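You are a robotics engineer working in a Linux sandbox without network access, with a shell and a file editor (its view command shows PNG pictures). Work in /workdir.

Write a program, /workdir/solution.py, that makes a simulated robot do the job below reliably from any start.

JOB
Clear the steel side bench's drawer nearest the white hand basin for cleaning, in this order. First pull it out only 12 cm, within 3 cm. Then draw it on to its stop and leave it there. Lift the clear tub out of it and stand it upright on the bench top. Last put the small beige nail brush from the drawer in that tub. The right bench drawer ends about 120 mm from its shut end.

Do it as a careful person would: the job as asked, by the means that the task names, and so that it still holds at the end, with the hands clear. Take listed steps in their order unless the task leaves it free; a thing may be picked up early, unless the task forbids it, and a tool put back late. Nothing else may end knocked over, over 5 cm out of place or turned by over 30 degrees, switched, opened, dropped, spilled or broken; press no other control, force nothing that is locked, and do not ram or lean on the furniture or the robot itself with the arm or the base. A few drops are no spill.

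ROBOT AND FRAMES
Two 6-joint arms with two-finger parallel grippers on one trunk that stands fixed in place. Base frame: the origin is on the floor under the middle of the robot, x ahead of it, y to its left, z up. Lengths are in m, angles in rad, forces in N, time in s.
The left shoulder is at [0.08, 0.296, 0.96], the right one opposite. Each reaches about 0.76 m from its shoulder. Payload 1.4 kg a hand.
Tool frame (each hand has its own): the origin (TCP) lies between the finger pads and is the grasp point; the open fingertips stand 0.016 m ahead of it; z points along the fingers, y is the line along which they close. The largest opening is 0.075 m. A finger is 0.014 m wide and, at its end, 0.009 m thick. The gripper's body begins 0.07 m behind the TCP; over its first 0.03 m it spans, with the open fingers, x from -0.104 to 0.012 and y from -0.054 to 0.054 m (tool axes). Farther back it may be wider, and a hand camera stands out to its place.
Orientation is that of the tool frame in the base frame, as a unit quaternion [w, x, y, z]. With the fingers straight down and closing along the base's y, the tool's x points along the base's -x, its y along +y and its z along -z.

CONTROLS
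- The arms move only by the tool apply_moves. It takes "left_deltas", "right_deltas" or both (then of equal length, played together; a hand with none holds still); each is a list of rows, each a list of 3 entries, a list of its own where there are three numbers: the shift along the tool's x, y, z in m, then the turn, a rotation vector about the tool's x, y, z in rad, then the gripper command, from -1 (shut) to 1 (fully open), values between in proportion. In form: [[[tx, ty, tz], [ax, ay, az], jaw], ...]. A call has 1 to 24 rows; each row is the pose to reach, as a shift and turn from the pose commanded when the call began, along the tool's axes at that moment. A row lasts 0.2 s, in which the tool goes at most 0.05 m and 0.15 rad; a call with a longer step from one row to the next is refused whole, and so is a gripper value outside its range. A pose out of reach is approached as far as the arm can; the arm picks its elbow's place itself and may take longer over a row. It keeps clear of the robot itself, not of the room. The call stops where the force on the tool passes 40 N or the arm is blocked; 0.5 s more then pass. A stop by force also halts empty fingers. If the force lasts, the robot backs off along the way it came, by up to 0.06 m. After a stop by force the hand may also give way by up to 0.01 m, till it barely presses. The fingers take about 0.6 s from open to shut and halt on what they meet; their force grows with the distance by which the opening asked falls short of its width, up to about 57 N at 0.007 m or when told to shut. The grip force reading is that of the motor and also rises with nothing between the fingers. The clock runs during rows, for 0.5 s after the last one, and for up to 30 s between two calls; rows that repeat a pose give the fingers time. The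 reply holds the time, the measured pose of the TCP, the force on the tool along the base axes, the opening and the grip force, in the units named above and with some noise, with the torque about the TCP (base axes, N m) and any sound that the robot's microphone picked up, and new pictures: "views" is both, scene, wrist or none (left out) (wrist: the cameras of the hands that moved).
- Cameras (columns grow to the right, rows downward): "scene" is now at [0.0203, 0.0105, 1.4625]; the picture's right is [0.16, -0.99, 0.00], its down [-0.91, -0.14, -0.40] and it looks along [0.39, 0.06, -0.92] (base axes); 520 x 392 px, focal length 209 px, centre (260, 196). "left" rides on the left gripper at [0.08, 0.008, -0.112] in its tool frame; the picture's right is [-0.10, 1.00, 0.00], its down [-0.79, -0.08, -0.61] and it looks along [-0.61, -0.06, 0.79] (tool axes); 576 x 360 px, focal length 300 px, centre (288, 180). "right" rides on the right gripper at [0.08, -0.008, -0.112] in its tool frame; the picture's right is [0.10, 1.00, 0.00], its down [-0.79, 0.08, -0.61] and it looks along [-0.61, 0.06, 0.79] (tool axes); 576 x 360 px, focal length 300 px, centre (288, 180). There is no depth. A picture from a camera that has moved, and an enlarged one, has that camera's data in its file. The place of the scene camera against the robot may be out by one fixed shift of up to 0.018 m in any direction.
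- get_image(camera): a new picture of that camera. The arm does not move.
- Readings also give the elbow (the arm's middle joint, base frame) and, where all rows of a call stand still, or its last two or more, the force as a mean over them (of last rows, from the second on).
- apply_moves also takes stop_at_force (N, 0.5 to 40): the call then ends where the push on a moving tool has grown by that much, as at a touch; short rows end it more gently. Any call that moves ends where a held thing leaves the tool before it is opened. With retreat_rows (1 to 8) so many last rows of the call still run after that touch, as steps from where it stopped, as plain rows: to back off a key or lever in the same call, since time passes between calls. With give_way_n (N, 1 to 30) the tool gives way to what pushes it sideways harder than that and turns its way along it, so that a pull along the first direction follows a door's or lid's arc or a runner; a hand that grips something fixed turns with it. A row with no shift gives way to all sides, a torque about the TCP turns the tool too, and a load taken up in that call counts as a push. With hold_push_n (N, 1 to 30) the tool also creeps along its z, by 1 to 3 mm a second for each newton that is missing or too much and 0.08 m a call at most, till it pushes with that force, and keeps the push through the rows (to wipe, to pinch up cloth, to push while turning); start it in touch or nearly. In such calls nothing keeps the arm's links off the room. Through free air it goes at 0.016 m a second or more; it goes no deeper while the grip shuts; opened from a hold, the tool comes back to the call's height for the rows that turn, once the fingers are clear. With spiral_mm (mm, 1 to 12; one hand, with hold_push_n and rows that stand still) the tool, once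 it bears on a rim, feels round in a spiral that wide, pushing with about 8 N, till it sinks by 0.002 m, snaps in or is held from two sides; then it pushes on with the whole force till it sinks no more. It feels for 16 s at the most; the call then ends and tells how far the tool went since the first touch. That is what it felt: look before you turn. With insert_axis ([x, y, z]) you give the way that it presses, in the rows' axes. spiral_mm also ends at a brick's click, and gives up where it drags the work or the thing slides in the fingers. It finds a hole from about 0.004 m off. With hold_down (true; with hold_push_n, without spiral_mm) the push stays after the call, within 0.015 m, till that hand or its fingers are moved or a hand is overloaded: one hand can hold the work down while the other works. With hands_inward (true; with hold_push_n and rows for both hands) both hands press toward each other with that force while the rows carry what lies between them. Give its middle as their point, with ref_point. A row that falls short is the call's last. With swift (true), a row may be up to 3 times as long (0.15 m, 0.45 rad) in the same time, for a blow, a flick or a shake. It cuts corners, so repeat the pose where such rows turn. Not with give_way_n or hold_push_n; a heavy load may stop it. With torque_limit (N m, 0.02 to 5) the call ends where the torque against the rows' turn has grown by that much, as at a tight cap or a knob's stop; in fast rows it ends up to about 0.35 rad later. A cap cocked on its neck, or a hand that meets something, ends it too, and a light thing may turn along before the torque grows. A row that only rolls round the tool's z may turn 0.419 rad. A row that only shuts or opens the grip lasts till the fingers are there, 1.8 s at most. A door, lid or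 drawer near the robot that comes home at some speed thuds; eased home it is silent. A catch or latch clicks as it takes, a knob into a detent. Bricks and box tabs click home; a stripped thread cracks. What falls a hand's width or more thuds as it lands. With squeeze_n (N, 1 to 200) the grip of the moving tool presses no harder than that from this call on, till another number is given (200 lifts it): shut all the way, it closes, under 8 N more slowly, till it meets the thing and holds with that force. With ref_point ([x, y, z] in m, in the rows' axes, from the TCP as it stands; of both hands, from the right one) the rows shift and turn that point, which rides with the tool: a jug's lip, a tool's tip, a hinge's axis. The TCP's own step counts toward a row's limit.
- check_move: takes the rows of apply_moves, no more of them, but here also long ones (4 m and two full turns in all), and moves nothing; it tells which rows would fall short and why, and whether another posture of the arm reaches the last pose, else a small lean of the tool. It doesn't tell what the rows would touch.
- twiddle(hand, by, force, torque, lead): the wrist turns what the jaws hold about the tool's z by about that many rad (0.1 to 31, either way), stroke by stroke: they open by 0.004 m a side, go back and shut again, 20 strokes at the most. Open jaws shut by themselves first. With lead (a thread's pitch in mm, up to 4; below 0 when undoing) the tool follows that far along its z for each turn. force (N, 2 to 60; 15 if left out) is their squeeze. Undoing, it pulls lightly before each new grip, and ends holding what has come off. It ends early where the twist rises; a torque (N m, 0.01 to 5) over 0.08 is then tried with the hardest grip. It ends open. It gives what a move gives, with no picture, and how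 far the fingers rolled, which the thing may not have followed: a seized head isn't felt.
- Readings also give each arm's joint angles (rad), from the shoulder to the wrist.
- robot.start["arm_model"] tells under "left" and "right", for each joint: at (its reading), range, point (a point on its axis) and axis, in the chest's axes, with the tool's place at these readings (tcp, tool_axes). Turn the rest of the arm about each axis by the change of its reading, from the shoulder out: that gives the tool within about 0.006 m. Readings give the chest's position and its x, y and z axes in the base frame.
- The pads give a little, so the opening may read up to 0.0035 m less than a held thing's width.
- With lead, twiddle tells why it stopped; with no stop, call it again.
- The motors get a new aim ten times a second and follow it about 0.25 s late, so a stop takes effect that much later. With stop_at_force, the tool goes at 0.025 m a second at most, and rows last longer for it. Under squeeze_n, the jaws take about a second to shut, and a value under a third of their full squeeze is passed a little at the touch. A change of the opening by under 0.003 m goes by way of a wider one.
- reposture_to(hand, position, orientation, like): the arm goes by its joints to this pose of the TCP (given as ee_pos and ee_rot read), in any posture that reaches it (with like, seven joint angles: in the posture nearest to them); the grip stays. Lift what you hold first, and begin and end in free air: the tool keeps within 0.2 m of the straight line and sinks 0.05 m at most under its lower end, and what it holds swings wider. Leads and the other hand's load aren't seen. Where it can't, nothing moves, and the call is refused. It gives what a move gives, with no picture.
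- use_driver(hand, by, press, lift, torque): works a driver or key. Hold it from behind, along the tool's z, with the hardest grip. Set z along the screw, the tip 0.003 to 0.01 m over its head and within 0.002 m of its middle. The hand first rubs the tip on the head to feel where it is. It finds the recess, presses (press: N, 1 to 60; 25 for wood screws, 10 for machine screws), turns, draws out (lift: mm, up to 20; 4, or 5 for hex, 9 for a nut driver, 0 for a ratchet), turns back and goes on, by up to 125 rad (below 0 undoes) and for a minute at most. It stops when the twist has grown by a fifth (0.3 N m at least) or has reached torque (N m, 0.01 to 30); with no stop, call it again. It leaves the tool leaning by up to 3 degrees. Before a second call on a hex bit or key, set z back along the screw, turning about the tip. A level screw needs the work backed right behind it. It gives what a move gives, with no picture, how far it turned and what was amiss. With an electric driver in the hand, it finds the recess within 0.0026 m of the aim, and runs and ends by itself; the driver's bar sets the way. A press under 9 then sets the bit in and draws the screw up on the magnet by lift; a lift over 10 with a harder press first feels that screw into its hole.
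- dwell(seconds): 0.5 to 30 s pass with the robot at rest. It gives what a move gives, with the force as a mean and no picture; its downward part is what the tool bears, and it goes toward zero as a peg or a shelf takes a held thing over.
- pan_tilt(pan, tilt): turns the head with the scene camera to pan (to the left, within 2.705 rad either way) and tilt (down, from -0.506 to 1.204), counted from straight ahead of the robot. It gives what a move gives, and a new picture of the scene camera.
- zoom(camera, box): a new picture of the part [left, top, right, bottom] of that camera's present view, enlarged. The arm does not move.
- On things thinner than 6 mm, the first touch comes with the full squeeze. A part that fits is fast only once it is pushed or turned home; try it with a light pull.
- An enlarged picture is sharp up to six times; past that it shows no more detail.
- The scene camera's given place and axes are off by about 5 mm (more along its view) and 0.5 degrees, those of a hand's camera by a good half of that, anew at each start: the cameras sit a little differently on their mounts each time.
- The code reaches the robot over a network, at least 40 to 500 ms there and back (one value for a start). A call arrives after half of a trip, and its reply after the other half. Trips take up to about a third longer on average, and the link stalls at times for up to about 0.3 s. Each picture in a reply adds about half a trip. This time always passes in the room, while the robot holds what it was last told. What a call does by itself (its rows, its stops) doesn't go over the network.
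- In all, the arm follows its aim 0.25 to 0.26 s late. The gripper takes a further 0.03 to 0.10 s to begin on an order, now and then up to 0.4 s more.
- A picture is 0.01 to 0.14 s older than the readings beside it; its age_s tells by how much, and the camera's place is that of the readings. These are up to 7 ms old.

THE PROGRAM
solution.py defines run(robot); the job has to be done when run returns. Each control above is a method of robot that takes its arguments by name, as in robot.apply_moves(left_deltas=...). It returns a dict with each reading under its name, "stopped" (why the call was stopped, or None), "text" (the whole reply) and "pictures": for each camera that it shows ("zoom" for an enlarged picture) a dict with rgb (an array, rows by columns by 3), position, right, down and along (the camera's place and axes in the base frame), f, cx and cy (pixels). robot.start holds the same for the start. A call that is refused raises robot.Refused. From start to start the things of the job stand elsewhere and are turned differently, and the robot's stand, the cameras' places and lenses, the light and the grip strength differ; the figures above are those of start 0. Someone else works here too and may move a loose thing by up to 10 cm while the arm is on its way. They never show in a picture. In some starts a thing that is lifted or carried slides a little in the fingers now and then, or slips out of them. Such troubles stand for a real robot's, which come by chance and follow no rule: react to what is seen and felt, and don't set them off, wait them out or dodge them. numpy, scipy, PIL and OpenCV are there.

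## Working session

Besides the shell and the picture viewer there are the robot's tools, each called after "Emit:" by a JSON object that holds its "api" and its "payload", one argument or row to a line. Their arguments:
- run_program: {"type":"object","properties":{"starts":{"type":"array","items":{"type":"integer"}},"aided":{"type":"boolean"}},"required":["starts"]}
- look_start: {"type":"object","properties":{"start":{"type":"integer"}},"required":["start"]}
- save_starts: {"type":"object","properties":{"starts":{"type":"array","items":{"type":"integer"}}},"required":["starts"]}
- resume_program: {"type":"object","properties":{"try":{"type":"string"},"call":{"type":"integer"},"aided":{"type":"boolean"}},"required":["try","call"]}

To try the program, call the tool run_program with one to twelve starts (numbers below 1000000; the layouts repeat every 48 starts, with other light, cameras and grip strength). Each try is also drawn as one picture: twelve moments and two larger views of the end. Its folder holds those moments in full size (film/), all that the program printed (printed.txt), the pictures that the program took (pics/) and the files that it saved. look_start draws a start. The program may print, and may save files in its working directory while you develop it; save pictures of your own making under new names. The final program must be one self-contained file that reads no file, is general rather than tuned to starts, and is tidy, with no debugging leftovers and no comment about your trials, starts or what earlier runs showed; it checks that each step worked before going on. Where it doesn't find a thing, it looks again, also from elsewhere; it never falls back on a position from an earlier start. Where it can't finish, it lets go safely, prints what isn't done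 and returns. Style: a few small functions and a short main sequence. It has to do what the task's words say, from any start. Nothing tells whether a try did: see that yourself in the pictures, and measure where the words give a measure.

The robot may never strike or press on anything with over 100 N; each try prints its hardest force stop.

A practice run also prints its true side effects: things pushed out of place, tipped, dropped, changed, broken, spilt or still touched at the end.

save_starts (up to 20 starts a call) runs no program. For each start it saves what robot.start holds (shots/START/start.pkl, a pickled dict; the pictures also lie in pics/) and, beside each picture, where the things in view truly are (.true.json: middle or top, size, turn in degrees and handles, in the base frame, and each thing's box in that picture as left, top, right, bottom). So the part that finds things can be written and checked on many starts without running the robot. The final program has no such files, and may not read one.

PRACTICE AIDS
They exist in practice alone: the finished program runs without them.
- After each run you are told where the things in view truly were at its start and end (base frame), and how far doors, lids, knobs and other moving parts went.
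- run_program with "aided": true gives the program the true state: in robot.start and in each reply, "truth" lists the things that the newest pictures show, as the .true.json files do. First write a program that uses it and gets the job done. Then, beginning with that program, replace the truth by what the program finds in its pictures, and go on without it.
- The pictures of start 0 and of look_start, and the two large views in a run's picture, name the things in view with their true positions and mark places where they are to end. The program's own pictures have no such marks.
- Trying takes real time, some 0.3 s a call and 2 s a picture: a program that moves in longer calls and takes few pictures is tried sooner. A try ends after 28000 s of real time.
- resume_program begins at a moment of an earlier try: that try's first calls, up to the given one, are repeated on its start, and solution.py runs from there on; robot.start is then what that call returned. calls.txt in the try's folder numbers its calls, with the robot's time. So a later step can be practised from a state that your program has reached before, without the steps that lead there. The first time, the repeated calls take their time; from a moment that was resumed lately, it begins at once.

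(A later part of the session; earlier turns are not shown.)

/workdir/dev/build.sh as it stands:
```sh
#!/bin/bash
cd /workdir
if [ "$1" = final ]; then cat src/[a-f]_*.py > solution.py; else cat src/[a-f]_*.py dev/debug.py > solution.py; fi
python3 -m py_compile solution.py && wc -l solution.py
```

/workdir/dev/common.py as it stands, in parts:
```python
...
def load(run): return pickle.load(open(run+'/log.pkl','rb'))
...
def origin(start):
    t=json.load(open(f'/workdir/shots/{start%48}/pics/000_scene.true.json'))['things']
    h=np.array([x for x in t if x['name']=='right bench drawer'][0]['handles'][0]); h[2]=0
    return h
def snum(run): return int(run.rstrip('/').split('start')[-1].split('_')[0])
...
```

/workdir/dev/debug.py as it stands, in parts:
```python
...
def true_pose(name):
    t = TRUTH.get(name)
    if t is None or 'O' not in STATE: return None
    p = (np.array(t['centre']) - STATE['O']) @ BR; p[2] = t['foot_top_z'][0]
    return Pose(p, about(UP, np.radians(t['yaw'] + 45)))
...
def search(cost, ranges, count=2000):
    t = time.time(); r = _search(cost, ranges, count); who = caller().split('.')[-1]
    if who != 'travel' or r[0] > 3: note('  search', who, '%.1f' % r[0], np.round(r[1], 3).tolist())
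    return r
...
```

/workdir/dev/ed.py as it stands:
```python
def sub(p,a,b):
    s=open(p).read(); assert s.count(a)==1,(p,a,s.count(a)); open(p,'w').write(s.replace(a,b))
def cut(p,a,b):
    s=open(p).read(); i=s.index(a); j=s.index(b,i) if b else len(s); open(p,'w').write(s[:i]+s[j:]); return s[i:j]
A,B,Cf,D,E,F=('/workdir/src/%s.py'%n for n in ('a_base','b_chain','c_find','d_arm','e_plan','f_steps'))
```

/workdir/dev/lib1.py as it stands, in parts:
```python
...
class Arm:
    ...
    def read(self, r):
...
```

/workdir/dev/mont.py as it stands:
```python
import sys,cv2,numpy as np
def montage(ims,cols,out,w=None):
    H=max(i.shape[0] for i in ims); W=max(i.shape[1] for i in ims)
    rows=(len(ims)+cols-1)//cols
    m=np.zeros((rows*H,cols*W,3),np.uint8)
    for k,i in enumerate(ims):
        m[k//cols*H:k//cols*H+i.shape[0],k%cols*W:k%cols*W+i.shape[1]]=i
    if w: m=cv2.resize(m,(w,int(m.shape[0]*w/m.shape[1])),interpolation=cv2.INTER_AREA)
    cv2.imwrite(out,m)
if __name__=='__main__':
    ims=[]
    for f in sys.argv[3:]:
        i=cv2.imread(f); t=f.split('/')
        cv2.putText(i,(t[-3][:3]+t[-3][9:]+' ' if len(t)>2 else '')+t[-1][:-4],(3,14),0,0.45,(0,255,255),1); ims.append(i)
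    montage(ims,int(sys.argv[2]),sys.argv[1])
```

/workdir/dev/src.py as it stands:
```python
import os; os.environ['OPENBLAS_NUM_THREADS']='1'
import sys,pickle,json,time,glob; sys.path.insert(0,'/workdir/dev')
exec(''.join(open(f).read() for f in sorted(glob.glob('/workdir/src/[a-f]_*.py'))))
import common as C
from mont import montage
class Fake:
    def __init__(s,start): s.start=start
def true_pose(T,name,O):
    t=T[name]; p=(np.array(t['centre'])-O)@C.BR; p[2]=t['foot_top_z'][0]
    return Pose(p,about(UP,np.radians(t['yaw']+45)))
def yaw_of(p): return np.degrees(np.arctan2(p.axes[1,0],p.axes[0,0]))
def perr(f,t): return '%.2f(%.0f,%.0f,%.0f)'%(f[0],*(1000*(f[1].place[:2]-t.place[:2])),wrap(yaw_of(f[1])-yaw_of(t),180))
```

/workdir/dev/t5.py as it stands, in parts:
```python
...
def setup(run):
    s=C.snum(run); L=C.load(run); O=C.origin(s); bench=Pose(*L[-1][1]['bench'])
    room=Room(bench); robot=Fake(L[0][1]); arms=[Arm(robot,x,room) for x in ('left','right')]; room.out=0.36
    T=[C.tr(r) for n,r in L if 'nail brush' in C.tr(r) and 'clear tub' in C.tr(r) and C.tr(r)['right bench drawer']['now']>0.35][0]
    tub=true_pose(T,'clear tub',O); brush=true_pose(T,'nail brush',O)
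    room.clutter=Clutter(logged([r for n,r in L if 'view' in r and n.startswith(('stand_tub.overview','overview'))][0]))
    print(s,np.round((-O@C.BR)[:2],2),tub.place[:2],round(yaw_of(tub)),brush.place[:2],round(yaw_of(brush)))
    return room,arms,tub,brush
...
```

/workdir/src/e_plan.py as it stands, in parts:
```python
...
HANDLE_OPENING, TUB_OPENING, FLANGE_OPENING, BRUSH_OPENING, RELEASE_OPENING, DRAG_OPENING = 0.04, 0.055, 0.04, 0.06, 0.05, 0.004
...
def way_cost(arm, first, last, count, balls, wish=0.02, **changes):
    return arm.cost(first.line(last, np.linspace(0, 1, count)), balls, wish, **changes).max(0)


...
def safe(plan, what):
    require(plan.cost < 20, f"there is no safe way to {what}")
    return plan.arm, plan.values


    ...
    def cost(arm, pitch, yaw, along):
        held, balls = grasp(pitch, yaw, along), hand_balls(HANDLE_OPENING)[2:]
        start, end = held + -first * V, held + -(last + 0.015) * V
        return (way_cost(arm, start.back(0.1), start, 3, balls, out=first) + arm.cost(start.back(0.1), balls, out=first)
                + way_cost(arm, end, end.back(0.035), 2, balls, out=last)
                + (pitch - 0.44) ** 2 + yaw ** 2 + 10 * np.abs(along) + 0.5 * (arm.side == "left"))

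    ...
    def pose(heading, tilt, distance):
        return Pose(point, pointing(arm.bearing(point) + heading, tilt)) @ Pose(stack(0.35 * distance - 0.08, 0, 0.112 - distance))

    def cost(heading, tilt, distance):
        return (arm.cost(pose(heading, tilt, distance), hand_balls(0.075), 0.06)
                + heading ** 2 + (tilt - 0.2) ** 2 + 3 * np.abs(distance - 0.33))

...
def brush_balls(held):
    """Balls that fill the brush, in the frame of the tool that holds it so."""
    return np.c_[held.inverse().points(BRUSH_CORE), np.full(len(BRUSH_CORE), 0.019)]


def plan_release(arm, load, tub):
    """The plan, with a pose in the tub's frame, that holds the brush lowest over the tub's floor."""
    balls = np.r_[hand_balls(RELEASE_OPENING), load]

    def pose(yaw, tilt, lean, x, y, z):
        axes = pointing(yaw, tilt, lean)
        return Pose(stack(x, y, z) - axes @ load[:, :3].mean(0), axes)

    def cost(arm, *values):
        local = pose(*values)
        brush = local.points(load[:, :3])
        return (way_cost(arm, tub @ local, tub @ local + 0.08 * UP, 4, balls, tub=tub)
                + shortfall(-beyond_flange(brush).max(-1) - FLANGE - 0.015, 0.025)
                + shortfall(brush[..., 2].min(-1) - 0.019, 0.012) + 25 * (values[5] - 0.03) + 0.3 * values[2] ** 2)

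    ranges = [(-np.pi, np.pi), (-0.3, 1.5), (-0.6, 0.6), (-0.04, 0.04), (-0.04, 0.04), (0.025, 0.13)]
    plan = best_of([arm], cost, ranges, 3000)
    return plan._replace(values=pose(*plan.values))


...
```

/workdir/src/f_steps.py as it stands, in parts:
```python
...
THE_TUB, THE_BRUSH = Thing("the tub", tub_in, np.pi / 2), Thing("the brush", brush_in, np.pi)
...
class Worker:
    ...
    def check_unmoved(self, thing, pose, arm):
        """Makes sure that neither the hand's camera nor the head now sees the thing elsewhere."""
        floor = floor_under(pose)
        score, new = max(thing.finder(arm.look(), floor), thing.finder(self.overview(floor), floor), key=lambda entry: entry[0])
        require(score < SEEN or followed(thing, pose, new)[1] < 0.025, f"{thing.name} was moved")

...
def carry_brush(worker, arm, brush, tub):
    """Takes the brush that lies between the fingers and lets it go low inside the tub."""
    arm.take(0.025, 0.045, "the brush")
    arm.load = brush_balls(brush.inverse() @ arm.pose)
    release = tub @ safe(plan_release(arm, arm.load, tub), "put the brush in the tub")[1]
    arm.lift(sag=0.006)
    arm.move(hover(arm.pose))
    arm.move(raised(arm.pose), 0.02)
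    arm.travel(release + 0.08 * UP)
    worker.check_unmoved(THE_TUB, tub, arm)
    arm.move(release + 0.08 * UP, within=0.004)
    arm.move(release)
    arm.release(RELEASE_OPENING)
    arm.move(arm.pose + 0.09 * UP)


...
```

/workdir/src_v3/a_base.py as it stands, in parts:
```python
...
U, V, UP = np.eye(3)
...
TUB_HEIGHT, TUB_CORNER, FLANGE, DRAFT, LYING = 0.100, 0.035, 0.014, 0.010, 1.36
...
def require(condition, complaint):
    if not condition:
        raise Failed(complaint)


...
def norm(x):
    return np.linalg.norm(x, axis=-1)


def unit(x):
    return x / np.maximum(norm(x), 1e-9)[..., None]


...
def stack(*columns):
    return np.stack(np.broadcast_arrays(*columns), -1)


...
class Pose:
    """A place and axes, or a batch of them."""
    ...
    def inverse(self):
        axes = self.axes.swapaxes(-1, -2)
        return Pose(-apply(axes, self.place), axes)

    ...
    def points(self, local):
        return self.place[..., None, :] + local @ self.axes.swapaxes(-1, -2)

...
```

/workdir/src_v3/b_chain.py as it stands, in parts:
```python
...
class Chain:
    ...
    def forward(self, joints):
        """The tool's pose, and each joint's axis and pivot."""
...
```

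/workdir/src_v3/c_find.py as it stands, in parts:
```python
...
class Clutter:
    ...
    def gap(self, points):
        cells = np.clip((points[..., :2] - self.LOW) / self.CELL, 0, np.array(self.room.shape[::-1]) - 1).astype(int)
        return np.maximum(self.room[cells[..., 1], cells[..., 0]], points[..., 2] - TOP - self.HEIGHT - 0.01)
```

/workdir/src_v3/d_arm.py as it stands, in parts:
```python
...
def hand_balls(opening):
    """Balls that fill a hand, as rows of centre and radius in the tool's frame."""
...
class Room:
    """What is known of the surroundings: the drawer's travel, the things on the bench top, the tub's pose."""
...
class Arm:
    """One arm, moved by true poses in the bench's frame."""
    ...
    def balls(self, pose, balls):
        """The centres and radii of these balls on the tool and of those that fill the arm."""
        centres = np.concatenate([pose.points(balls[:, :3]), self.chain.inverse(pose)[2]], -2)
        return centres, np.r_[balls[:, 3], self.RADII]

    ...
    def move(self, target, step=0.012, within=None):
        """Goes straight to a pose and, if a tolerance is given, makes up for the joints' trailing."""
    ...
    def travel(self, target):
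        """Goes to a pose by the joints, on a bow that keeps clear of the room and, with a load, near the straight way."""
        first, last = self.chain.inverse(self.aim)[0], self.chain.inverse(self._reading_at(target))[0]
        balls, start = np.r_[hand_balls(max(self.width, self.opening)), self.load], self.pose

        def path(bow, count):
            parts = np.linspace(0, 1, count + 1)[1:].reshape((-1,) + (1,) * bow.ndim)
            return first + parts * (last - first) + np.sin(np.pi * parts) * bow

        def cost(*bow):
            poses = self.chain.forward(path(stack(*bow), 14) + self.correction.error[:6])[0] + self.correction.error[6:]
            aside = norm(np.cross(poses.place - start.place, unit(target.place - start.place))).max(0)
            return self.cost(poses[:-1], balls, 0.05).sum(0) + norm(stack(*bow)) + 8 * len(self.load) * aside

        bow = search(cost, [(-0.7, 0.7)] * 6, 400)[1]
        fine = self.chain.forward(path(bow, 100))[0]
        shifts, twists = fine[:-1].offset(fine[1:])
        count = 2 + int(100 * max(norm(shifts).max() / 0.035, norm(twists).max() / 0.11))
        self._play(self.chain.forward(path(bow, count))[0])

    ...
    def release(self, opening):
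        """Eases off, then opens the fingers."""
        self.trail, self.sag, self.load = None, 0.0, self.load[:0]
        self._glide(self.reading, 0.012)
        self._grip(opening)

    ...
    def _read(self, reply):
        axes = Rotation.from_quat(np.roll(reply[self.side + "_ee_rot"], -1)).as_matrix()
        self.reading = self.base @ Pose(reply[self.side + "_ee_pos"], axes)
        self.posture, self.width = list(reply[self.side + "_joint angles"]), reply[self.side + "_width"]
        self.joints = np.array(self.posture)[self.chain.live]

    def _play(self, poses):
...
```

```bash
cd /workdir; grep 'search travel' runs/0{19,20,21,24,25}_*/detail.txt | sed 's/runs.//; s/.detail.txt.//' | awk '{printf "%s:%s ", $1,$5}'; echo
cat > dev/tv.py <<'EOF'
"""replays the brush's travel offline"""
exec(open("/workdir/dev/t5.py").read().rsplit("\nif __name__",1)[0])
best_of=_best
_s=search
def search(cost,ranges,count=2000):
    r=_s(cost,ranges,count); global last; last=r; return r
for run in sys.argv[1:]:
    room,arms,_,_=setup('runs/'+run); L=C.load('runs/'+run); O=C.origin(C.snum(run))
    i=[k for k,(n,r) in enumerate(L) if n.endswith('carry_brush.travel')][0]; j=[k for k,(n,r) in enumerate(L) if n.endswith('carry_brush.take')][0]
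    arm=arms[0] if L[j][1]['left_gripper_force']>20 else arms[1]
    arm._read(L[j][1]); tub=room.tub=true_pose(C.tr(L[j][1]),'clear tub',O); brush=true_pose(C.tr(L[j][1]),'nail brush',O)
    arm.load=brush_balls(brush.inverse()@arm.pose); arm.opening=0
    plan=plan_release(arm,arm.load,tub); release=tub@plan.values
    over=over_rim(release,arm.load,tub) if 'over_rim' in globals() else release+0.08*UP
    arm._read(L[i-1][1]); arm.aim=arm.reading; out=[]
    def play(p):
        c,r=arm.balls(p,np.r_[hand_balls(0.036),arm.load]); g=(room.gap(c)-r).min(-1); s=p.place[0]; d=unit((p.place[-1]-s)*[1,1,0])
        out.append('c%.1f gap %.0f end %.0f aside %.0f top %.2f n%d'%(last[0],1000*g.min(),1000*g[-1],1000*np.abs(np.cross(p.place-s,d)[:,2]).max(),p.place[:,2].max(),len(g)))
    arm._play=play
    for k in range(3): arm.travel(over)
    print('   ',arm.side[0],'rel %.1f z %.3f over %.3f'%(plan.cost,plan.values.points(arm.load[:,:3])[:,2].min(),over.place[2]),' | '.join(out))
EOF
python3 dev/tv.py 025_start47 025_start71 025_start63 025_start38 025_start31 025_start88 025_start52 025_start51 021_start44 021_start46 | grep -v '^[0-9]'
```

```text
019_start16:3.6 019_start17:3.1 019_start23:4.3 019_start26:3.6 020_start35:3.1 020_start37:4.2 020_start37:3.9 021_start43:3.8 021_start44:5.4 021_start46:4.4 024_start1:5.1 024_start17:3.4 024_start9:6.3 024_start9:5.5 025_start31:3.1 025_start38:3.6 025_start47:5.6 025_start63:3.1 025_start71:3.8 025_start92:8.3 
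    l rel 1.0 z 0.037 over 1.017 c6.1 gap -7 end 24 aside 58 top 1.02 n50 | c5.9 gap -11 end 24 aside 66 top 1.02 n54 | c5.9 gap 24 end 24 aside 8 top 1.06 n48
    l rel 0.8 z 0.035 over 1.024 c4.2 gap -10 end 37 aside 57 top 1.02 n48 | c3.8 gap -12 end 37 aside 50 top 1.02 n49 | c3.9 gap -8 end 37 aside 51 top 1.02 n48
    l rel 1.2 z 0.049 over 1.025 c3.0 gap 38 end 39 aside 8 top 1.04 n28 | c3.1 gap 36 end 39 aside 17 top 1.05 n38 | c3.0 gap 34 end 39 aside 21 top 1.05 n27
    r rel 0.9 z 0.036 over 1.039 c4.4 gap 29 end 29 aside 7 top 1.09 n24 | c4.1 gap 28 end 29 aside 2 top 1.08 n23 | c4.3 gap 29 end 29 aside 4 top 1.10 n32
    r rel 1.5 z 0.057 over 1.049 c2.7 gap 40 end 45 aside 4 top 1.07 n26 | c2.5 gap 42 end 45 aside 13 top 1.07 n22 | c2.8 gap 40 end 45 aside 12 top 1.07 n30
    r rel 3.4 z 0.038 over 1.020 c4.3 gap 18 end 19 aside 9 top 1.05 n27 | c4.0 gap 19 end 19 aside 24 top 1.06 n24 | c4.5 gap 19 end 19 aside 43 top 1.06 n25
    r rel 1.5 z 0.060 over 1.049 c2.3 gap 36 end 40 aside 10 top 1.06 n16 | c2.4 gap 37 end 40 aside 3 top 1.06 n22 | c2.6 gap 39 end 40 aside 5 top 1.06 n19
    l rel 0.7 z 0.035 over 1.020 c3.4 gap 32 end 34 aside 26 top 1.08 n28 | c3.0 gap 34 end 34 aside 39 top 1.06 n35 | c3.0 gap 34 end 34 aside 24 top 1.05 n34
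    r rel 1.6 z 0.055 over 1.054 c2.3 gap 33 end 37 aside 4 top 1.07 n23 | c2.9 gap 37 end 37 aside 11 top 1.08 n44 | c2.1 gap 37 end 37 aside 10 top 1.07 n31
    l rel 1.0 z 0.048 over 1.025 c5.7 gap 7 end 33 aside 52 top 1.03 n45 | c5.1 gap 33 end 33 aside 24 top 1.06 n25 | c4.7 gap 33 end 33 aside 23 top 1.05 n40
```

```bash
cd /workdir; cat > /tmp/e.py <<'EOF'
exec(open('/workdir/dev/ed.py').read())
sub(E,'''def plan_release(arm, load, tub):''','''def over_rim(pose, load):
    """A pose in the tub's frame, raised until the load is well over the rim."""
    return pose + stack(0, 0, TUB_HEIGHT + 0.06 - pose.points(load[:, :3])[..., 2].min(-1))


def plan_release(arm, load, tub):''')
sub(E,"way_cost(arm, tub @ local, tub @ local + 0.08 * UP, 4, balls, tub=tub)","way_cost(arm, tub @ local, tub @ over_rim(local, load), 6, balls, tub=tub)")
sub(F,'''    release = tub @ safe(plan_release(arm, arm.load, tub), "put the brush in the tub")[1]
''','''    inside = safe(plan_release(arm, arm.load, tub), "put the brush in the tub")[1]
    low, high = tub @ inside, tub @ over_rim(inside, arm.load)
''')
sub(F,'''    arm.travel(release + 0.08 * UP)
    worker.check_unmoved(THE_TUB, tub, arm)
    arm.move(release + 0.08 * UP, within=0.004)
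    arm.move(release)
    arm.release(RELEASE_OPENING)
    arm.move(arm.pose + 0.09 * UP)
''','''    arm.travel(high)
    worker.check_unmoved(THE_TUB, tub, arm)
    arm.move(high, within=0.004)
    arm.move(low)
    require(norm(arm.pose.place - low.place) < 0.035, "the hand did not get down into the tub")
    arm.release(RELEASE_OPENING)
    arm.move(high)
''')
sub(D,'''            return first + parts * (last - first) + np.sin(np.pi * parts) * bow
''','''            return first + parts * (last - first) + np.sin(np.pi * parts) * bow * np.abs(bow)
''')
sub(D,'''path(stack(*bow), 14) + self''','''path(stack(*bow), 24) + self''')
sub(D,'''            aside = norm(np.cross(poses.place - start.place, unit(target.place - start.place))).max(0)
            return self.cost(poses[:-1], balls, 0.05).sum(0) + norm(stack(*bow)) + 8 * len(self.load) * aside

        bow = search(cost, [(-0.7, 0.7)] * 6, 400)[1]
''','''            aside = np.abs((poses.place - start.place) @ unit(np.cross(UP, target.place - start.place))).max(0)
            return self.cost(poses[:-1], balls, 0.05).sum(0) + norm(stack(*bow) ** 2) + 8 * len(self.load) * aside

        bow = search(cost, [(-0.85, 0.85)] * 6, 400)[1]
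''')
EOF
python3 /tmp/e.py; sed -i 's/over=over_rim(release,arm.load,tub) if/over=tub@over_rim(plan.values,arm.load) if/' dev/tv.py; time python3 dev/tv.py 025_start47 025_start71 025_start63 025_start38 025_start31 025_start88 025_start52 025_start51 021_start44 021_start46 | grep -v '^[0-9]'; grep -n -B6 -A3 'search travel' runs/025_start92/detail.txt | cut -c1-170; grep -n -B3 -A3 'search travel' runs/024_start9/detail.txt | cut -c1-170
```

```text
    l rel 1.2 z 0.046 over 1.059 c5.8 gap 50 end 50 aside 18 top 1.08 n30 | c5.4 gap 50 end 50 aside 7 top 1.06 n44 | c5.4 gap 50 end 50 aside 9 top 1.07 n33
    l rel 0.8 z 0.035 over 1.072 c1.7 gap 46 end 63 aside 9 top 1.08 n27 | c1.6 gap 58 end 63 aside 7 top 1.09 n26 | c1.8 gap 45 end 63 aside 6 top 1.07 n21
    l rel 1.3 z 0.051 over 1.056 c1.5 gap 58 end 61 aside 8 top 1.07 n25 | c1.5 gap 60 end 61 aside 5 top 1.07 n32 | c1.5 gap 53 end 61 aside 9 top 1.06 n29
    r rel 1.0 z 0.041 over 1.084 c0.5 gap 49 end 61 aside 2 top 1.09 n17 | c0.5 gap 50 end 61 aside 2 top 1.11 n17 | c0.5 gap 51 end 61 aside 2 top 1.09 n20
    r rel 1.5 z 0.059 over 1.072 c1.0 gap 61 end 61 aside 3 top 1.09 n23 | c0.9 gap 58 end 61 aside 2 top 1.08 n18 | c0.9 gap 60 end 61 aside 1 top 1.09 n25
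    r rel 2.9 z 0.099 over 1.055 c0.9 gap 39 end 39 aside 4 top 1.06 n28 | c0.9 gap 39 end 39 aside 3 top 1.07 n34 | c0.8 gap 39 end 39 aside 3 top 1.06 n27
    r rel 1.5 z 0.061 over 1.070 c0.3 gap 45 end 50 aside 1 top 1.07 n14 | c0.4 gap 50 end 50 aside 1 top 1.09 n15 | c0.4 gap 50 end 50 aside 1 top 1.08 n17
    l rel 0.9 z 0.041 over 1.066 c1.1 gap 61 end 68 aside 4 top 1.08 n17 | c1.2 gap 63 end 68 aside 5 top 1.08 n21 | c1.1 gap 59 end 68 aside 4 top 1.08 n17
    r rel 2.0 z 0.060 over 1.078 c0.9 gap 55 end 55 aside 2 top 1.11 n23 | c0.9 gap 48 end 55 aside 5 top 1.08 n22 | c0.7 gap 48 end 55 aside 1 top 1.08 n28
    l rel 1.1 z 0.050 over 1.060 c6.5 gap 48 end 58 aside 9 top 1.06 n16 | c6.4 gap 44 end 58 aside 15 top 1.06 n17 | c6.4 gap 44 end 58 aside 13 top 1.06 n17
1-    4   reg 208 [0.3 0.2 0.2] [  0. -15.   8.]
2-    4   bench err [ 4. -2.  0.] 0.5 base [-0.656 -0.451]
3:    4   search travel 8.3 [0.684, -0.499, -0.7, 0.609, -0.533, 0.353]
4-   15 #4 pull_drawer.rest.rest.travel l rows 19 f [-1 -1  1] w 0.0748 g 0  at [-0.736  0.122  1.087] lag [-1  2 -2] 0 
5-   16 #5 reposture left [ 0.  1. -2.] []
6-   20 #6 pull_drawer.rest.rest.travel r rows 14 f [0 1 0] w 0.0748 g 0  at [-0.097 -0.525  1.084] lag [-1 -2  1] 1 
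135-  244 #114 release r rows 1 f [-2 -2 -1] w 0.0000 g 36  at [ 0.03  -0.188  0.954] lag [ 2 -2  0] 1 
136-  246 #115 release r rows 5 f [-2 -2 -1] w 0.0544 g 0  at [ 0.03  -0.188  0.954] lag [ 2 -2  0] 1 
137-  248 #116 move r rows 14 f [2 5 3] w 0.0544 g 0  at [ 0.034 -0.205  1.024] lag [  1 -12  33] 1 
138:  248   search travel 6.3 [0.046, -0.113, 0.7, -0.7, -0.173, 0.121]
139-  253 #117 find.rest.rest.travel r rows 17 f [ 0  1 -4] w 0.0544 g 0  at [ 0.109 -0.512  1.04 ] lag [  2 -10  45] 2 
140-  254 #118 reposture right [ 0. -1.  1.] []
141-  254   reg 214 [-0.3 -0.5 -0.1] [-5.  4.  7.]
--
163-  288 #135 release r rows 1 f [ 0 -1 -1] w 0.0001 g 41  at [ 0.005 -0.179  0.957] lag [-5  1 -1] 2 
164-  290 #136 release r rows 5 f [ 1 -2 -1] w 0.0553 g 0  at [ 0.005 -0.179  0.957] lag [-5  1 -1] 2 
165-  293 #137 move r rows 14 f [2 4 3] w 0.0553 g 0  at [-0.001 -0.194  1.031] lag [-7 -6 30] 2 
166:  293   search travel 5.5 [0.076, -0.046, 0.7, -0.7, 0.422, -0.065]
167-  298 #138 find.rest.rest.travel r rows 19 f [-2  1 -3] w 0.0553 g 0  at [ 0.115 -0.516  1.056] lag [-4 -6 30] 2 
168-  299 #139 reposture right [ 0. -1.  1.] []
169-  299   reg 216 [-0.4 -0.5 -0.1] [-5.  5.  7.]
real	0m54.271s
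user	0m50.751s
sys	0m3.508s
```

```bash
cd /workdir; cat > dev/tv2.py <<'EOF'
exec(open('/workdir/dev/src.py').read())
_s=search
def search(cost,ranges,count=2000):
    r=_s(cost,ranges,count); global last; last=r; return r
for s in range(48):
    st=pickle.load(open('shots/%d/start.pkl'%s,'rb')); O=C.origin(s); room=Room(Pose(O,C.BR)); out=[]
    for side in ('left','right'):
        arm=Arm(Fake(st),side,room)
        def play(p):
            c,r=arm.balls(p,hand_balls(0.075)); g=(room.gap(c)-r).min(-1)
            out.append('c%.1f gap %.0f/%.0f/%.0f n%d'%(last[0],1000*g[0],1000*g.min(),1000*g[-1],len(g)))
        arm._play=play; arm.travel(arm.chain.forward(arm.REST)[0])
    print(s,np.round((-O@C.BR)[:2],2),*out,end=' |\n' if s%2 else ' | ')
EOF
python3 dev/tv2.py
```

```text
0 [-0.46 -0.45] c8.2 gap -28/-28/72 n48 c0.0 gap 125/79/79 n12 | 1 [-0.46 -0.5 ] c6.9 gap -18/-18/80 n35 c0.0 gap 125/79/79 n12 |
2 [-0.41 -0.5 ] c7.3 gap -18/-18/79 n42 c0.0 gap 125/79/79 n12 | 3 [-0.41 -0.5 ] c7.3 gap -22/-22/80 n52 c0.0 gap 125/79/79 n12 |
4 [-0.46 -0.45] c7.0 gap -27/-27/72 n64 c0.0 gap 125/79/79 n13 | 5 [-0.51 -0.45] c7.0 gap -27/-27/72 n54 c0.0 gap 125/79/79 n12 |
6 [-0.46 -0.45] c7.5 gap -27/-27/72 n53 c0.0 gap 125/79/79 n12 | 7 [-0.46 -0.45] c7.3 gap -26/-26/72 n52 c0.0 gap 125/80/80 n12 |
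8 [-0.46 -0.5 ] c6.6 gap -17/-17/79 n35 c0.0 gap 125/79/79 n12 | 9 [-0.46 -0.45] c7.5 gap -27/-27/72 n54 c0.0 gap 125/79/79 n12 |
10 [-0.41 -0.5 ] c6.2 gap -22/-22/79 n51 c0.0 gap 125/79/79 n12 | 11 [-0.46 -0.45] c7.3 gap -28/-28/72 n57 c0.0 gap 125/79/79 n12 |
12 [-0.46 -0.45] c7.7 gap -27/-27/72 n46 c0.0 gap 125/79/79 n12 | 13 [-0.51 -0.45] c8.0 gap -25/-25/73 n44 c0.0 gap 125/79/79 n12 |
14 [-0.41 -0.45] c6.7 gap -25/-25/73 n49 c0.0 gap 125/79/79 n13 | 15 [-0.46 -0.45] c7.9 gap -23/-23/72 n39 c0.0 gap 125/79/79 n12 |
16 [-0.46 -0.5 ] c5.4 gap -19/-19/79 n48 c0.0 gap 125/79/79 n12 | 17 [-0.46 -0.45] c7.2 gap -25/-25/72 n43 c0.0 gap 125/79/79 n12 |
18 [-0.46 -0.45] c8.0 gap -25/-25/72 n42 c0.0 gap 125/79/79 n12 | 19 [-0.56 -0.45] c6.8 gap -26/-26/73 n59 c0.0 gap 125/79/79 n12 |
20 [-0.51 -0.5 ] c6.6 gap -21/-21/79 n56 c0.0 gap 125/79/79 n12 | 21 [-0.56 -0.45] c6.9 gap -27/-27/73 n50 c0.0 gap 125/80/80 n12 |
22 [-0.41 -0.5 ] c6.2 gap -21/-21/79 n48 c0.0 gap 125/79/79 n12 | 23 [-0.41 -0.45] c7.5 gap -25/-25/73 n42 c0.0 gap 125/79/79 n12 |
24 [-0.46 -0.45] c8.0 gap -26/-26/72 n45 c0.0 gap 125/79/79 n12 | 25 [-0.41 -0.5 ] c6.5 gap -21/-21/79 n49 c0.0 gap 125/79/79 n12 |
26 [-0.36 -0.55] c5.8 gap -26/-26/79 n49 c0.0 gap 125/80/80 n12 | 27 [-0.41 -0.45] c6.5 gap -26/-26/72 n51 c0.0 gap 125/79/79 n12 |
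28 [-0.46 -0.45] c7.1 gap -26/-26/72 n45 c0.0 gap 125/79/79 n12 | 29 [-0.46 -0.45] c6.9 gap -26/-26/72 n50 c0.0 gap 125/79/79 n13 |
30 [-0.41 -0.5 ] c6.3 gap -22/-22/79 n54 c0.0 gap 125/79/79 n12 | 31 [-0.46 -0.45] c6.5 gap -26/-26/72 n54 c0.0 gap 125/79/79 n13 |
32 [-0.41 -0.5 ] c7.1 gap -20/-20/79 n36 c0.0 gap 125/79/79 n12 | 33 [-0.46 -0.45] c8.1 gap -27/-27/72 n52 c0.0 gap 125/79/79 n13 |
34 [-0.46 -0.45] c8.1 gap -28/-28/72 n62 c0.0 gap 125/80/80 n12 | 35 [-0.41 -0.5 ] c6.4 gap -21/-21/79 n44 c0.0 gap 125/79/79 n13 |
36 [-0.36 -0.55] c5.8 gap -18/-18/79 n38 c0.0 gap 125/79/79 n12 | 37 [-0.46 -0.5 ] c6.7 gap -22/-22/79 n54 c0.0 gap 125/80/80 n12 |
38 [-0.46 -0.45] c6.7 gap -26/-26/72 n49 c0.0 gap 125/79/79 n12 | 39 [-0.46 -0.5 ] c6.8 gap -20/-20/79 n42 c0.0 gap 125/79/79 n12 |
40 [-0.51 -0.5 ] c6.9 gap -21/-21/79 n41 c0.0 gap 125/79/79 n12 | 41 [-0.41 -0.45] c6.9 gap -25/-25/72 n46 c0.0 gap 125/79/79 n12 |
42 [-0.36 -0.55] c5.0 gap -18/-18/79 n41 c0.0 gap 125/79/79 n12 | 43 [-0.46 -0.5 ] c6.7 gap -21/-21/79 n39 c0.0 gap 125/80/80 n12 |
44 [-0.66 -0.45] c18.9 gap -46/-46/72 n48 c0.0 gap 125/80/80 n12 | 45 [-0.46 -0.45] c8.0 gap -28/-28/72 n48 c0.0 gap 125/79/79 n12 |
46 [-0.46 -0.45] c7.2 gap -27/-27/72 n53 c0.0 gap 125/79/79 n12 | 47 [-0.46 -0.5 ] c6.6 gap -20/-20/79 n55 c0.0 gap 125/79/79 n12 |
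```

```bash
cd /workdir; cat > /tmp/e.py <<'EOF'
exec(open('/workdir/dev/ed.py').read())
cut(D,"        def path(bow, count):","        fine = self.chain.forward")
sub(D,"        fine = self.chain.forward",'''        def path(bow, count):
            parts = np.linspace(0, 1, count + 1).reshape((-1,) + (1,) * bow.ndim)
            return first + parts * (last - first) + np.sin(np.pi * parts) * bow * np.abs(bow)

        def cost(*bow):
            joints = path(stack(*bow), 24) + self.correction.error[:6]
            poses = self.chain.forward((joints[1:] + joints[:-1]) / 2)[0] + self.correction.error[6:]
            aside = np.abs((poses.place - start.place) @ unit(np.cross(UP, target.place - start.place))).max(0)
            return (norm(np.diff(joints, axis=0)) * (2 + 12 * self.cost(poses, balls, 0.05))).sum(0) + 8 * len(self.load) * aside

        bow = search(cost, [(-0.85, 0.85)] * 6, 400)[1]
        fine = self.chain.forward''')
sub(D,"self._play(self.chain.forward(path(bow, count))[0])","self._play(self.chain.forward(path(bow, count)[1:])[0])")
EOF
python3 /tmp/e.py; sed -i 's/for s in range(48)/for s in (0,1,2,5,14,19,20,26,44)/' dev/tv2.py; python3 dev/tv2.py;  python3 dev/tv.py 025_start47 025_start71 025_start63 025_start38 025_start31 025_start88 025_start52 025_start51 021_start44 021_start46 | grep -v '^[0-9]'
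```

```text
0 [-0.46 -0.45] c35.0 gap -25/-25/72 n35 c2.6 gap 125/79/79 n12 | 1 [-0.46 -0.5 ] c23.3 gap -15/-15/80 n34 c2.6 gap 125/79/79 n12 |
2 [-0.41 -0.5 ] c25.2 gap -17/-17/79 n33 c2.6 gap 125/79/79 n12 | 5 [-0.51 -0.45] c32.8 gap -24/-24/72 n33 c2.6 gap 125/79/79 n12 |
14 [-0.41 -0.45] c29.4 gap -22/-22/73 n37 c2.6 gap 125/79/79 n12 | 19 [-0.56 -0.45] c30.9 gap -23/-23/73 n36 c2.6 gap 125/79/79 n12 |
20 [-0.51 -0.5 ] c24.8 gap -17/-17/79 n34 c2.6 gap 125/79/79 n12 | 26 [-0.36 -0.55] c30.5 gap -26/-26/79 n37 c2.6 gap 125/80/80 n12 | 44 [-0.66 -0.45] c82.3 gap -40/-40/72 n33 c2.6 gap 125/80/80 n12 |     l rel 1.2 z 0.046 over 1.059 c17.5 gap 40 end 50 aside 17 top 1.06 n38 | c17.5 gap 36 end 50 aside 8 top 1.06 n39 | c18.2 gap 40 end 50 aside 30 top 1.06 n37
    l rel 0.8 z 0.035 over 1.072 c6.8 gap 43 end 63 aside 7 top 1.08 n23 | c6.8 gap 45 end 63 aside 6 top 1.07 n31 | c6.8 gap 46 end 63 aside 4 top 1.07 n22
    l rel 1.3 z 0.051 over 1.056 c6.0 gap 58 end 61 aside 7 top 1.06 n37 | c6.5 gap 61 end 61 aside 6 top 1.09 n28 | c6.1 gap 44 end 61 aside 13 top 1.06 n34
    r rel 1.0 z 0.041 over 1.084 c3.2 gap 47 end 61 aside 2 top 1.10 n19 | c3.3 gap 46 end 61 aside 5 top 1.08 n17 | c3.2 gap 48 end 61 aside 1 top 1.10 n22
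    r rel 1.5 z 0.059 over 1.072 c4.7 gap 49 end 61 aside 2 top 1.07 n17 | c4.5 gap 45 end 61 aside 1 top 1.07 n17 | c4.5 gap 57 end 61 aside 1 top 1.08 n19
    r rel 2.9 z 0.099 over 1.055 c7.9 gap 39 end 39 aside 4 top 1.06 n30 | c8.0 gap 39 end 39 aside 13 top 1.07 n25 | c7.9 gap 39 end 39 aside 8 top 1.08 n27
    r rel 1.5 z 0.061 over 1.070 c2.6 gap 47 end 50 aside 1 top 1.07 n14 | c2.6 gap 50 end 50 aside 1 top 1.07 n14 | c2.5 gap 44 end 50 aside 0 top 1.07 n13
    l rel 0.9 z 0.041 over 1.066 c3.7 gap 47 end 68 aside 6 top 1.07 n15 | c3.6 gap 40 end 68 aside 2 top 1.07 n12 | c3.6 gap 46 end 68 aside 3 top 1.07 n13
    r rel 2.0 z 0.060 over 1.078 c5.0 gap 55 end 55 aside 2 top 1.13 n27 | c5.1 gap 55 end 55 aside 1 top 1.11 n32 | c4.8 gap 48 end 55 aside 1 top 1.08 n28
    l rel 1.1 z 0.050 over 1.060 c22.4 gap 33 end 58 aside 4 top 1.06 n14 | c22.2 gap 40 end 58 aside 3 top 1.06 n14 | c22.1 gap 39 end 58 aside 7 top 1.06 n16
```

```bash
cd /workdir; cat > /tmp/c.py <<'EOF'
exec(open('/workdir/dev/src.py').read())
_s=search
def search(cost,ranges,count=2000):
    r=_s(cost,ranges,count); global last; last=r; return r if not zero else (0,0*r[1])
for s in (0,26,44):
  for zero in (0,1):
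    st=pickle.load(open('shots/%d/start.pkl'%s,'rb')); O=C.origin(s); room=Room(Pose(O,C.BR))
    arm=Arm(Fake(st),'left',room)
    def play(p):
        c,r=arm.balls(p,hand_balls(0.075)); G=(room.gap(c)-r); g=G.min(-1); k=max(1,len(g)//7)
        print(s,'bow',np.round(last[1]*abs(last[1]),2) if not zero else 0,'ball',G[0].argmin(),c[0,G[0].argmin()],len(g)); print('  ',np.round(1000*g[::k]).astype(int),np.round(p.place[::k],2).tolist())
    arm._play=play; arm.travel(arm.chain.forward(arm.REST)[0])
EOF
python3 /tmp/c.py
```

```text
0 bow [ 0.72 -0.03 -0.02  0.08 -0.24 -0.01] ball 23 [-0.379  0.021  0.962] 35
   [-25  40  33  32  49  32  62] [[-0.41, -0.07, 0.89], [-0.37, -0.13, 0.92], [-0.35, -0.18, 0.94], [-0.34, -0.18, 0.97], [-0.33, -0.14, 1.0], [-0.35, -0.05, 1.03], [-0.43, 0.06, 1.06]]
0 bow 0 ball 17 [-0.402  0.046  0.956] 12
   [-36 -37 -37 -38 -47 -30 -12   7  28  49  66  72] [[-0.42, -0.04, 0.9], [-0.42, -0.03, 0.91], [-0.42, -0.01, 0.92], [-0.43, 0.01, 0.94], [-0.43, 0.03, 0.95], [-0.44, 0.05, 0.97], [-0.45, 0.06, 0.98], [-0.47, 0.08, 1.0], [-0.48, 0.09, 1.02], [-0.5, 0.1, 1.04], [-0.52, 0.11, 1.06], [-0.53, 0.12, 1.09]]
26 bow [ 0.72  0.21  0.03  0.39 -0.2  -0.02] ball 23 [-0.248  0.021  0.953] 42
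   [-25  72  90  68  63  72  30] [[-0.28, -0.08, 0.89], [-0.27, -0.17, 0.89], [-0.27, -0.24, 0.9], [-0.28, -0.26, 0.92], [-0.28, -0.23, 0.93], [-0.29, -0.15, 0.96], [-0.34, -0.05, 1.02]]
26 bow 0 ball 17 [-0.276  0.044  0.961] 12
   [-31 -27 -23 -21 -21 -11   6  24  42  59  76  79] [[-0.29, -0.05, 0.9], [-0.3, -0.03, 0.92], [-0.31, -0.02, 0.93], [-0.32, -0.01, 0.95], [-0.33, -0.0, 0.97], [-0.35, 0.0, 0.98], [-0.36, 0.01, 1.0], [-0.37, 0.01, 1.02], [-0.39, 0.02, 1.04], [-0.4, 0.02, 1.05], [-0.42, 0.02, 1.07], [-0.43, 0.02, 1.09]]
44 bow [ 0.72 -0.29 -0.13  0.44 -0.24  0.  ] ball 15 [-0.63   0.039  0.937] 34
   [-41  19  37  41  45  44  48  63  77] [[-0.64, -0.04, 0.9], [-0.61, -0.09, 0.95], [-0.6, -0.14, 1.0], [-0.61, -0.17, 1.03], [-0.61, -0.17, 1.05], [-0.61, -0.14, 1.06], [-0.61, -0.08, 1.07], [-0.63, 0.01, 1.08], [-0.71, 0.1, 1.08]]
44 bow 0 ball 15 [-0.649  0.065  0.938] 12
   [-53 -52 -53 -62 -46 -29 -11   8  29  50  65  72] [[-0.65, -0.01, 0.9], [-0.65, 0.01, 0.91], [-0.65, 0.02, 0.92], [-0.66, 0.04, 0.93], [-0.66, 0.05, 0.95], [-0.67, 0.07, 0.97], [-0.68, 0.08, 0.98], [-0.69, 0.09, 1.0], [-0.7, 0.1, 1.02], [-0.71, 0.11, 1.04], [-0.72, 0.11, 1.06], [-0.73, 0.12, 1.09]]
```

```bash
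cd /workdir; sed -i "s/r\[0\] > 3: note/r[0] > 40: note/" dev/debug.py; cat > dev/kn.py <<'EOF'
"""kn.py RUN..: movements of things that were not in the hand, big lags, sounds"""
import sys,glob,re,pickle,numpy as np
BR=np.column_stack([np.array([1.,-1,0])/2**.5,np.array([1.,1,0])/2**.5,[0,0,1]])
for pat in sys.argv[1:]:
  for run in sorted(glob.glob('/workdir/runs/%s*'%pat),key=lambda r:int(r.split('start')[-1])):
    L=pickle.load(open(run+'/log.pkl','rb')); last={}; out=[]
    for i,(n,r) in enumerate(L):
        for t in r.get('truth',[]) or []:
            if 'drawer' in t['name'] or 'centre' not in t: continue
            c=np.array(t['centre'])@BR; k=t['name']
            if k in last:
                d=c-last[k][0]; names=' '.join(x for x,_ in L[last[k][1]+1:i+1])
                own={'clear tub':r'(carry_tub|right_tub|stand_tub)\.(take|lift|move|settle|release)|let_go|pull_drawer','nail brush':r'(carry_brush|put_brush)\.(take|lift|move|travel|release|check)|let_go|pull_drawer'}.get(k,'zzz')
                if np.linalg.norm(d)>0.0045 and not re.search(own,names): out.append('[%d %s %s %s]'%(i,k.split()[-1],'.'.join(n.split('.')[-2:]),np.round(1000*d).astype(int).tolist()))
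            last[k]=(c,i)
    for l in open(run+'/detail.txt'):
        m=re.search(r'#(\d+) (\S+) .* lag \[(.*?)\]',l)
        if m:
            lag=np.array(m.group(3).split(),float); lag[2]=min(lag[2],0)
            if np.linalg.norm(lag)>24 and 'pull_drawer.move' not in l: out.append('<%s %s %s>'%(m.group(1),'.'.join(m.group(2).split('.')[-2:]),','.join(m.group(3).split())))
        if 'heard' in l: out.append(l.split()[-1]+'@'+l.split()[0])
    if out: print(run.split('/')[-1],*out[:9])
EOF
python3 dev/kn.py 019 020 021 025
```

```text
019_start4 [111 tub approach.travel [43, 37, 0]]
019_start16 [84 bowl stand_tub.release [4, 9, 0]]
019_start18 [109 tub carry_brush.release [-5, -2, 0]]
019_start23 [75 tub approach.travel [14, 92, 0]]
019_start24 <51 approach.move -10,-4,-26> <52 approach.move -23,-4,-48>
019_start25 [110 tub carry_brush.release [-1, -6, 0]]
020_start29 [93 tub carry_brush.release [-6, 1, 0]]
020_start31 [47 tub approach.travel [-1, 7, 0]]
020_start37 [177 brush approach.move [12, -54, 0]] <94 carry_brush.move -5,0,-29> <95 carry_brush.move -5,-2,-45> <96 let_go.let_go -4,-2,-46> <97 let_go.let_go -5,-1,-34> <98 let_go.let_go -5,-1,-29> <146 carry_brush.move -3,-3,-35> <147 let_go.let_go -3,-3,-35>
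020_start38 <58 stand_tub.move -26,22,-1> <59 stand_tub.move -8,-1,-29> thud@172
021_start31 <51 approach.move -1,4,-25>
021_start43 <106 put_brush.move -8,-1,-24>
021_start47 <90 stand_tub.release -8,0,-23> <91 stand_tub.move -3,-2,-35> <99 survey.travel -16,-2,-29> <101 approach.travel -28,-8,-42> <104 approach.move -34,-11,-40> <105 let_go.release -23,-6,-24> <106 let_go.release -23,-6,-24> <107 let_go.move -14,-3,-20> <114 survey.travel -14,-2,-27>
025_start47 [112 tub carry_brush.travel [-11, 27, 0]] [113 tub carry_brush.travel [-5, 9, 0]] <117 carry_brush.move -20,-13,-67> thud@359
025_start71 <63 carry_tub.move -1,-1,-35> <64 let_go.let_go -1,-1,-35> <65 let_go.let_go 0,0,-26> <73 let_go.let_go -15,-1,-41> <74 let_go.let_go -15,-1,-43> <75 let_go.let_go -17,8,-39> <76 let_go.let_go -18,10,-39> <77 let_go.let_go -28,4,-75>
025_start88 [102 tub approach.move [50, 47, 0]]
```

```bash
cd /workdir; dev/build.sh
```

```text
1377 solution.py
```

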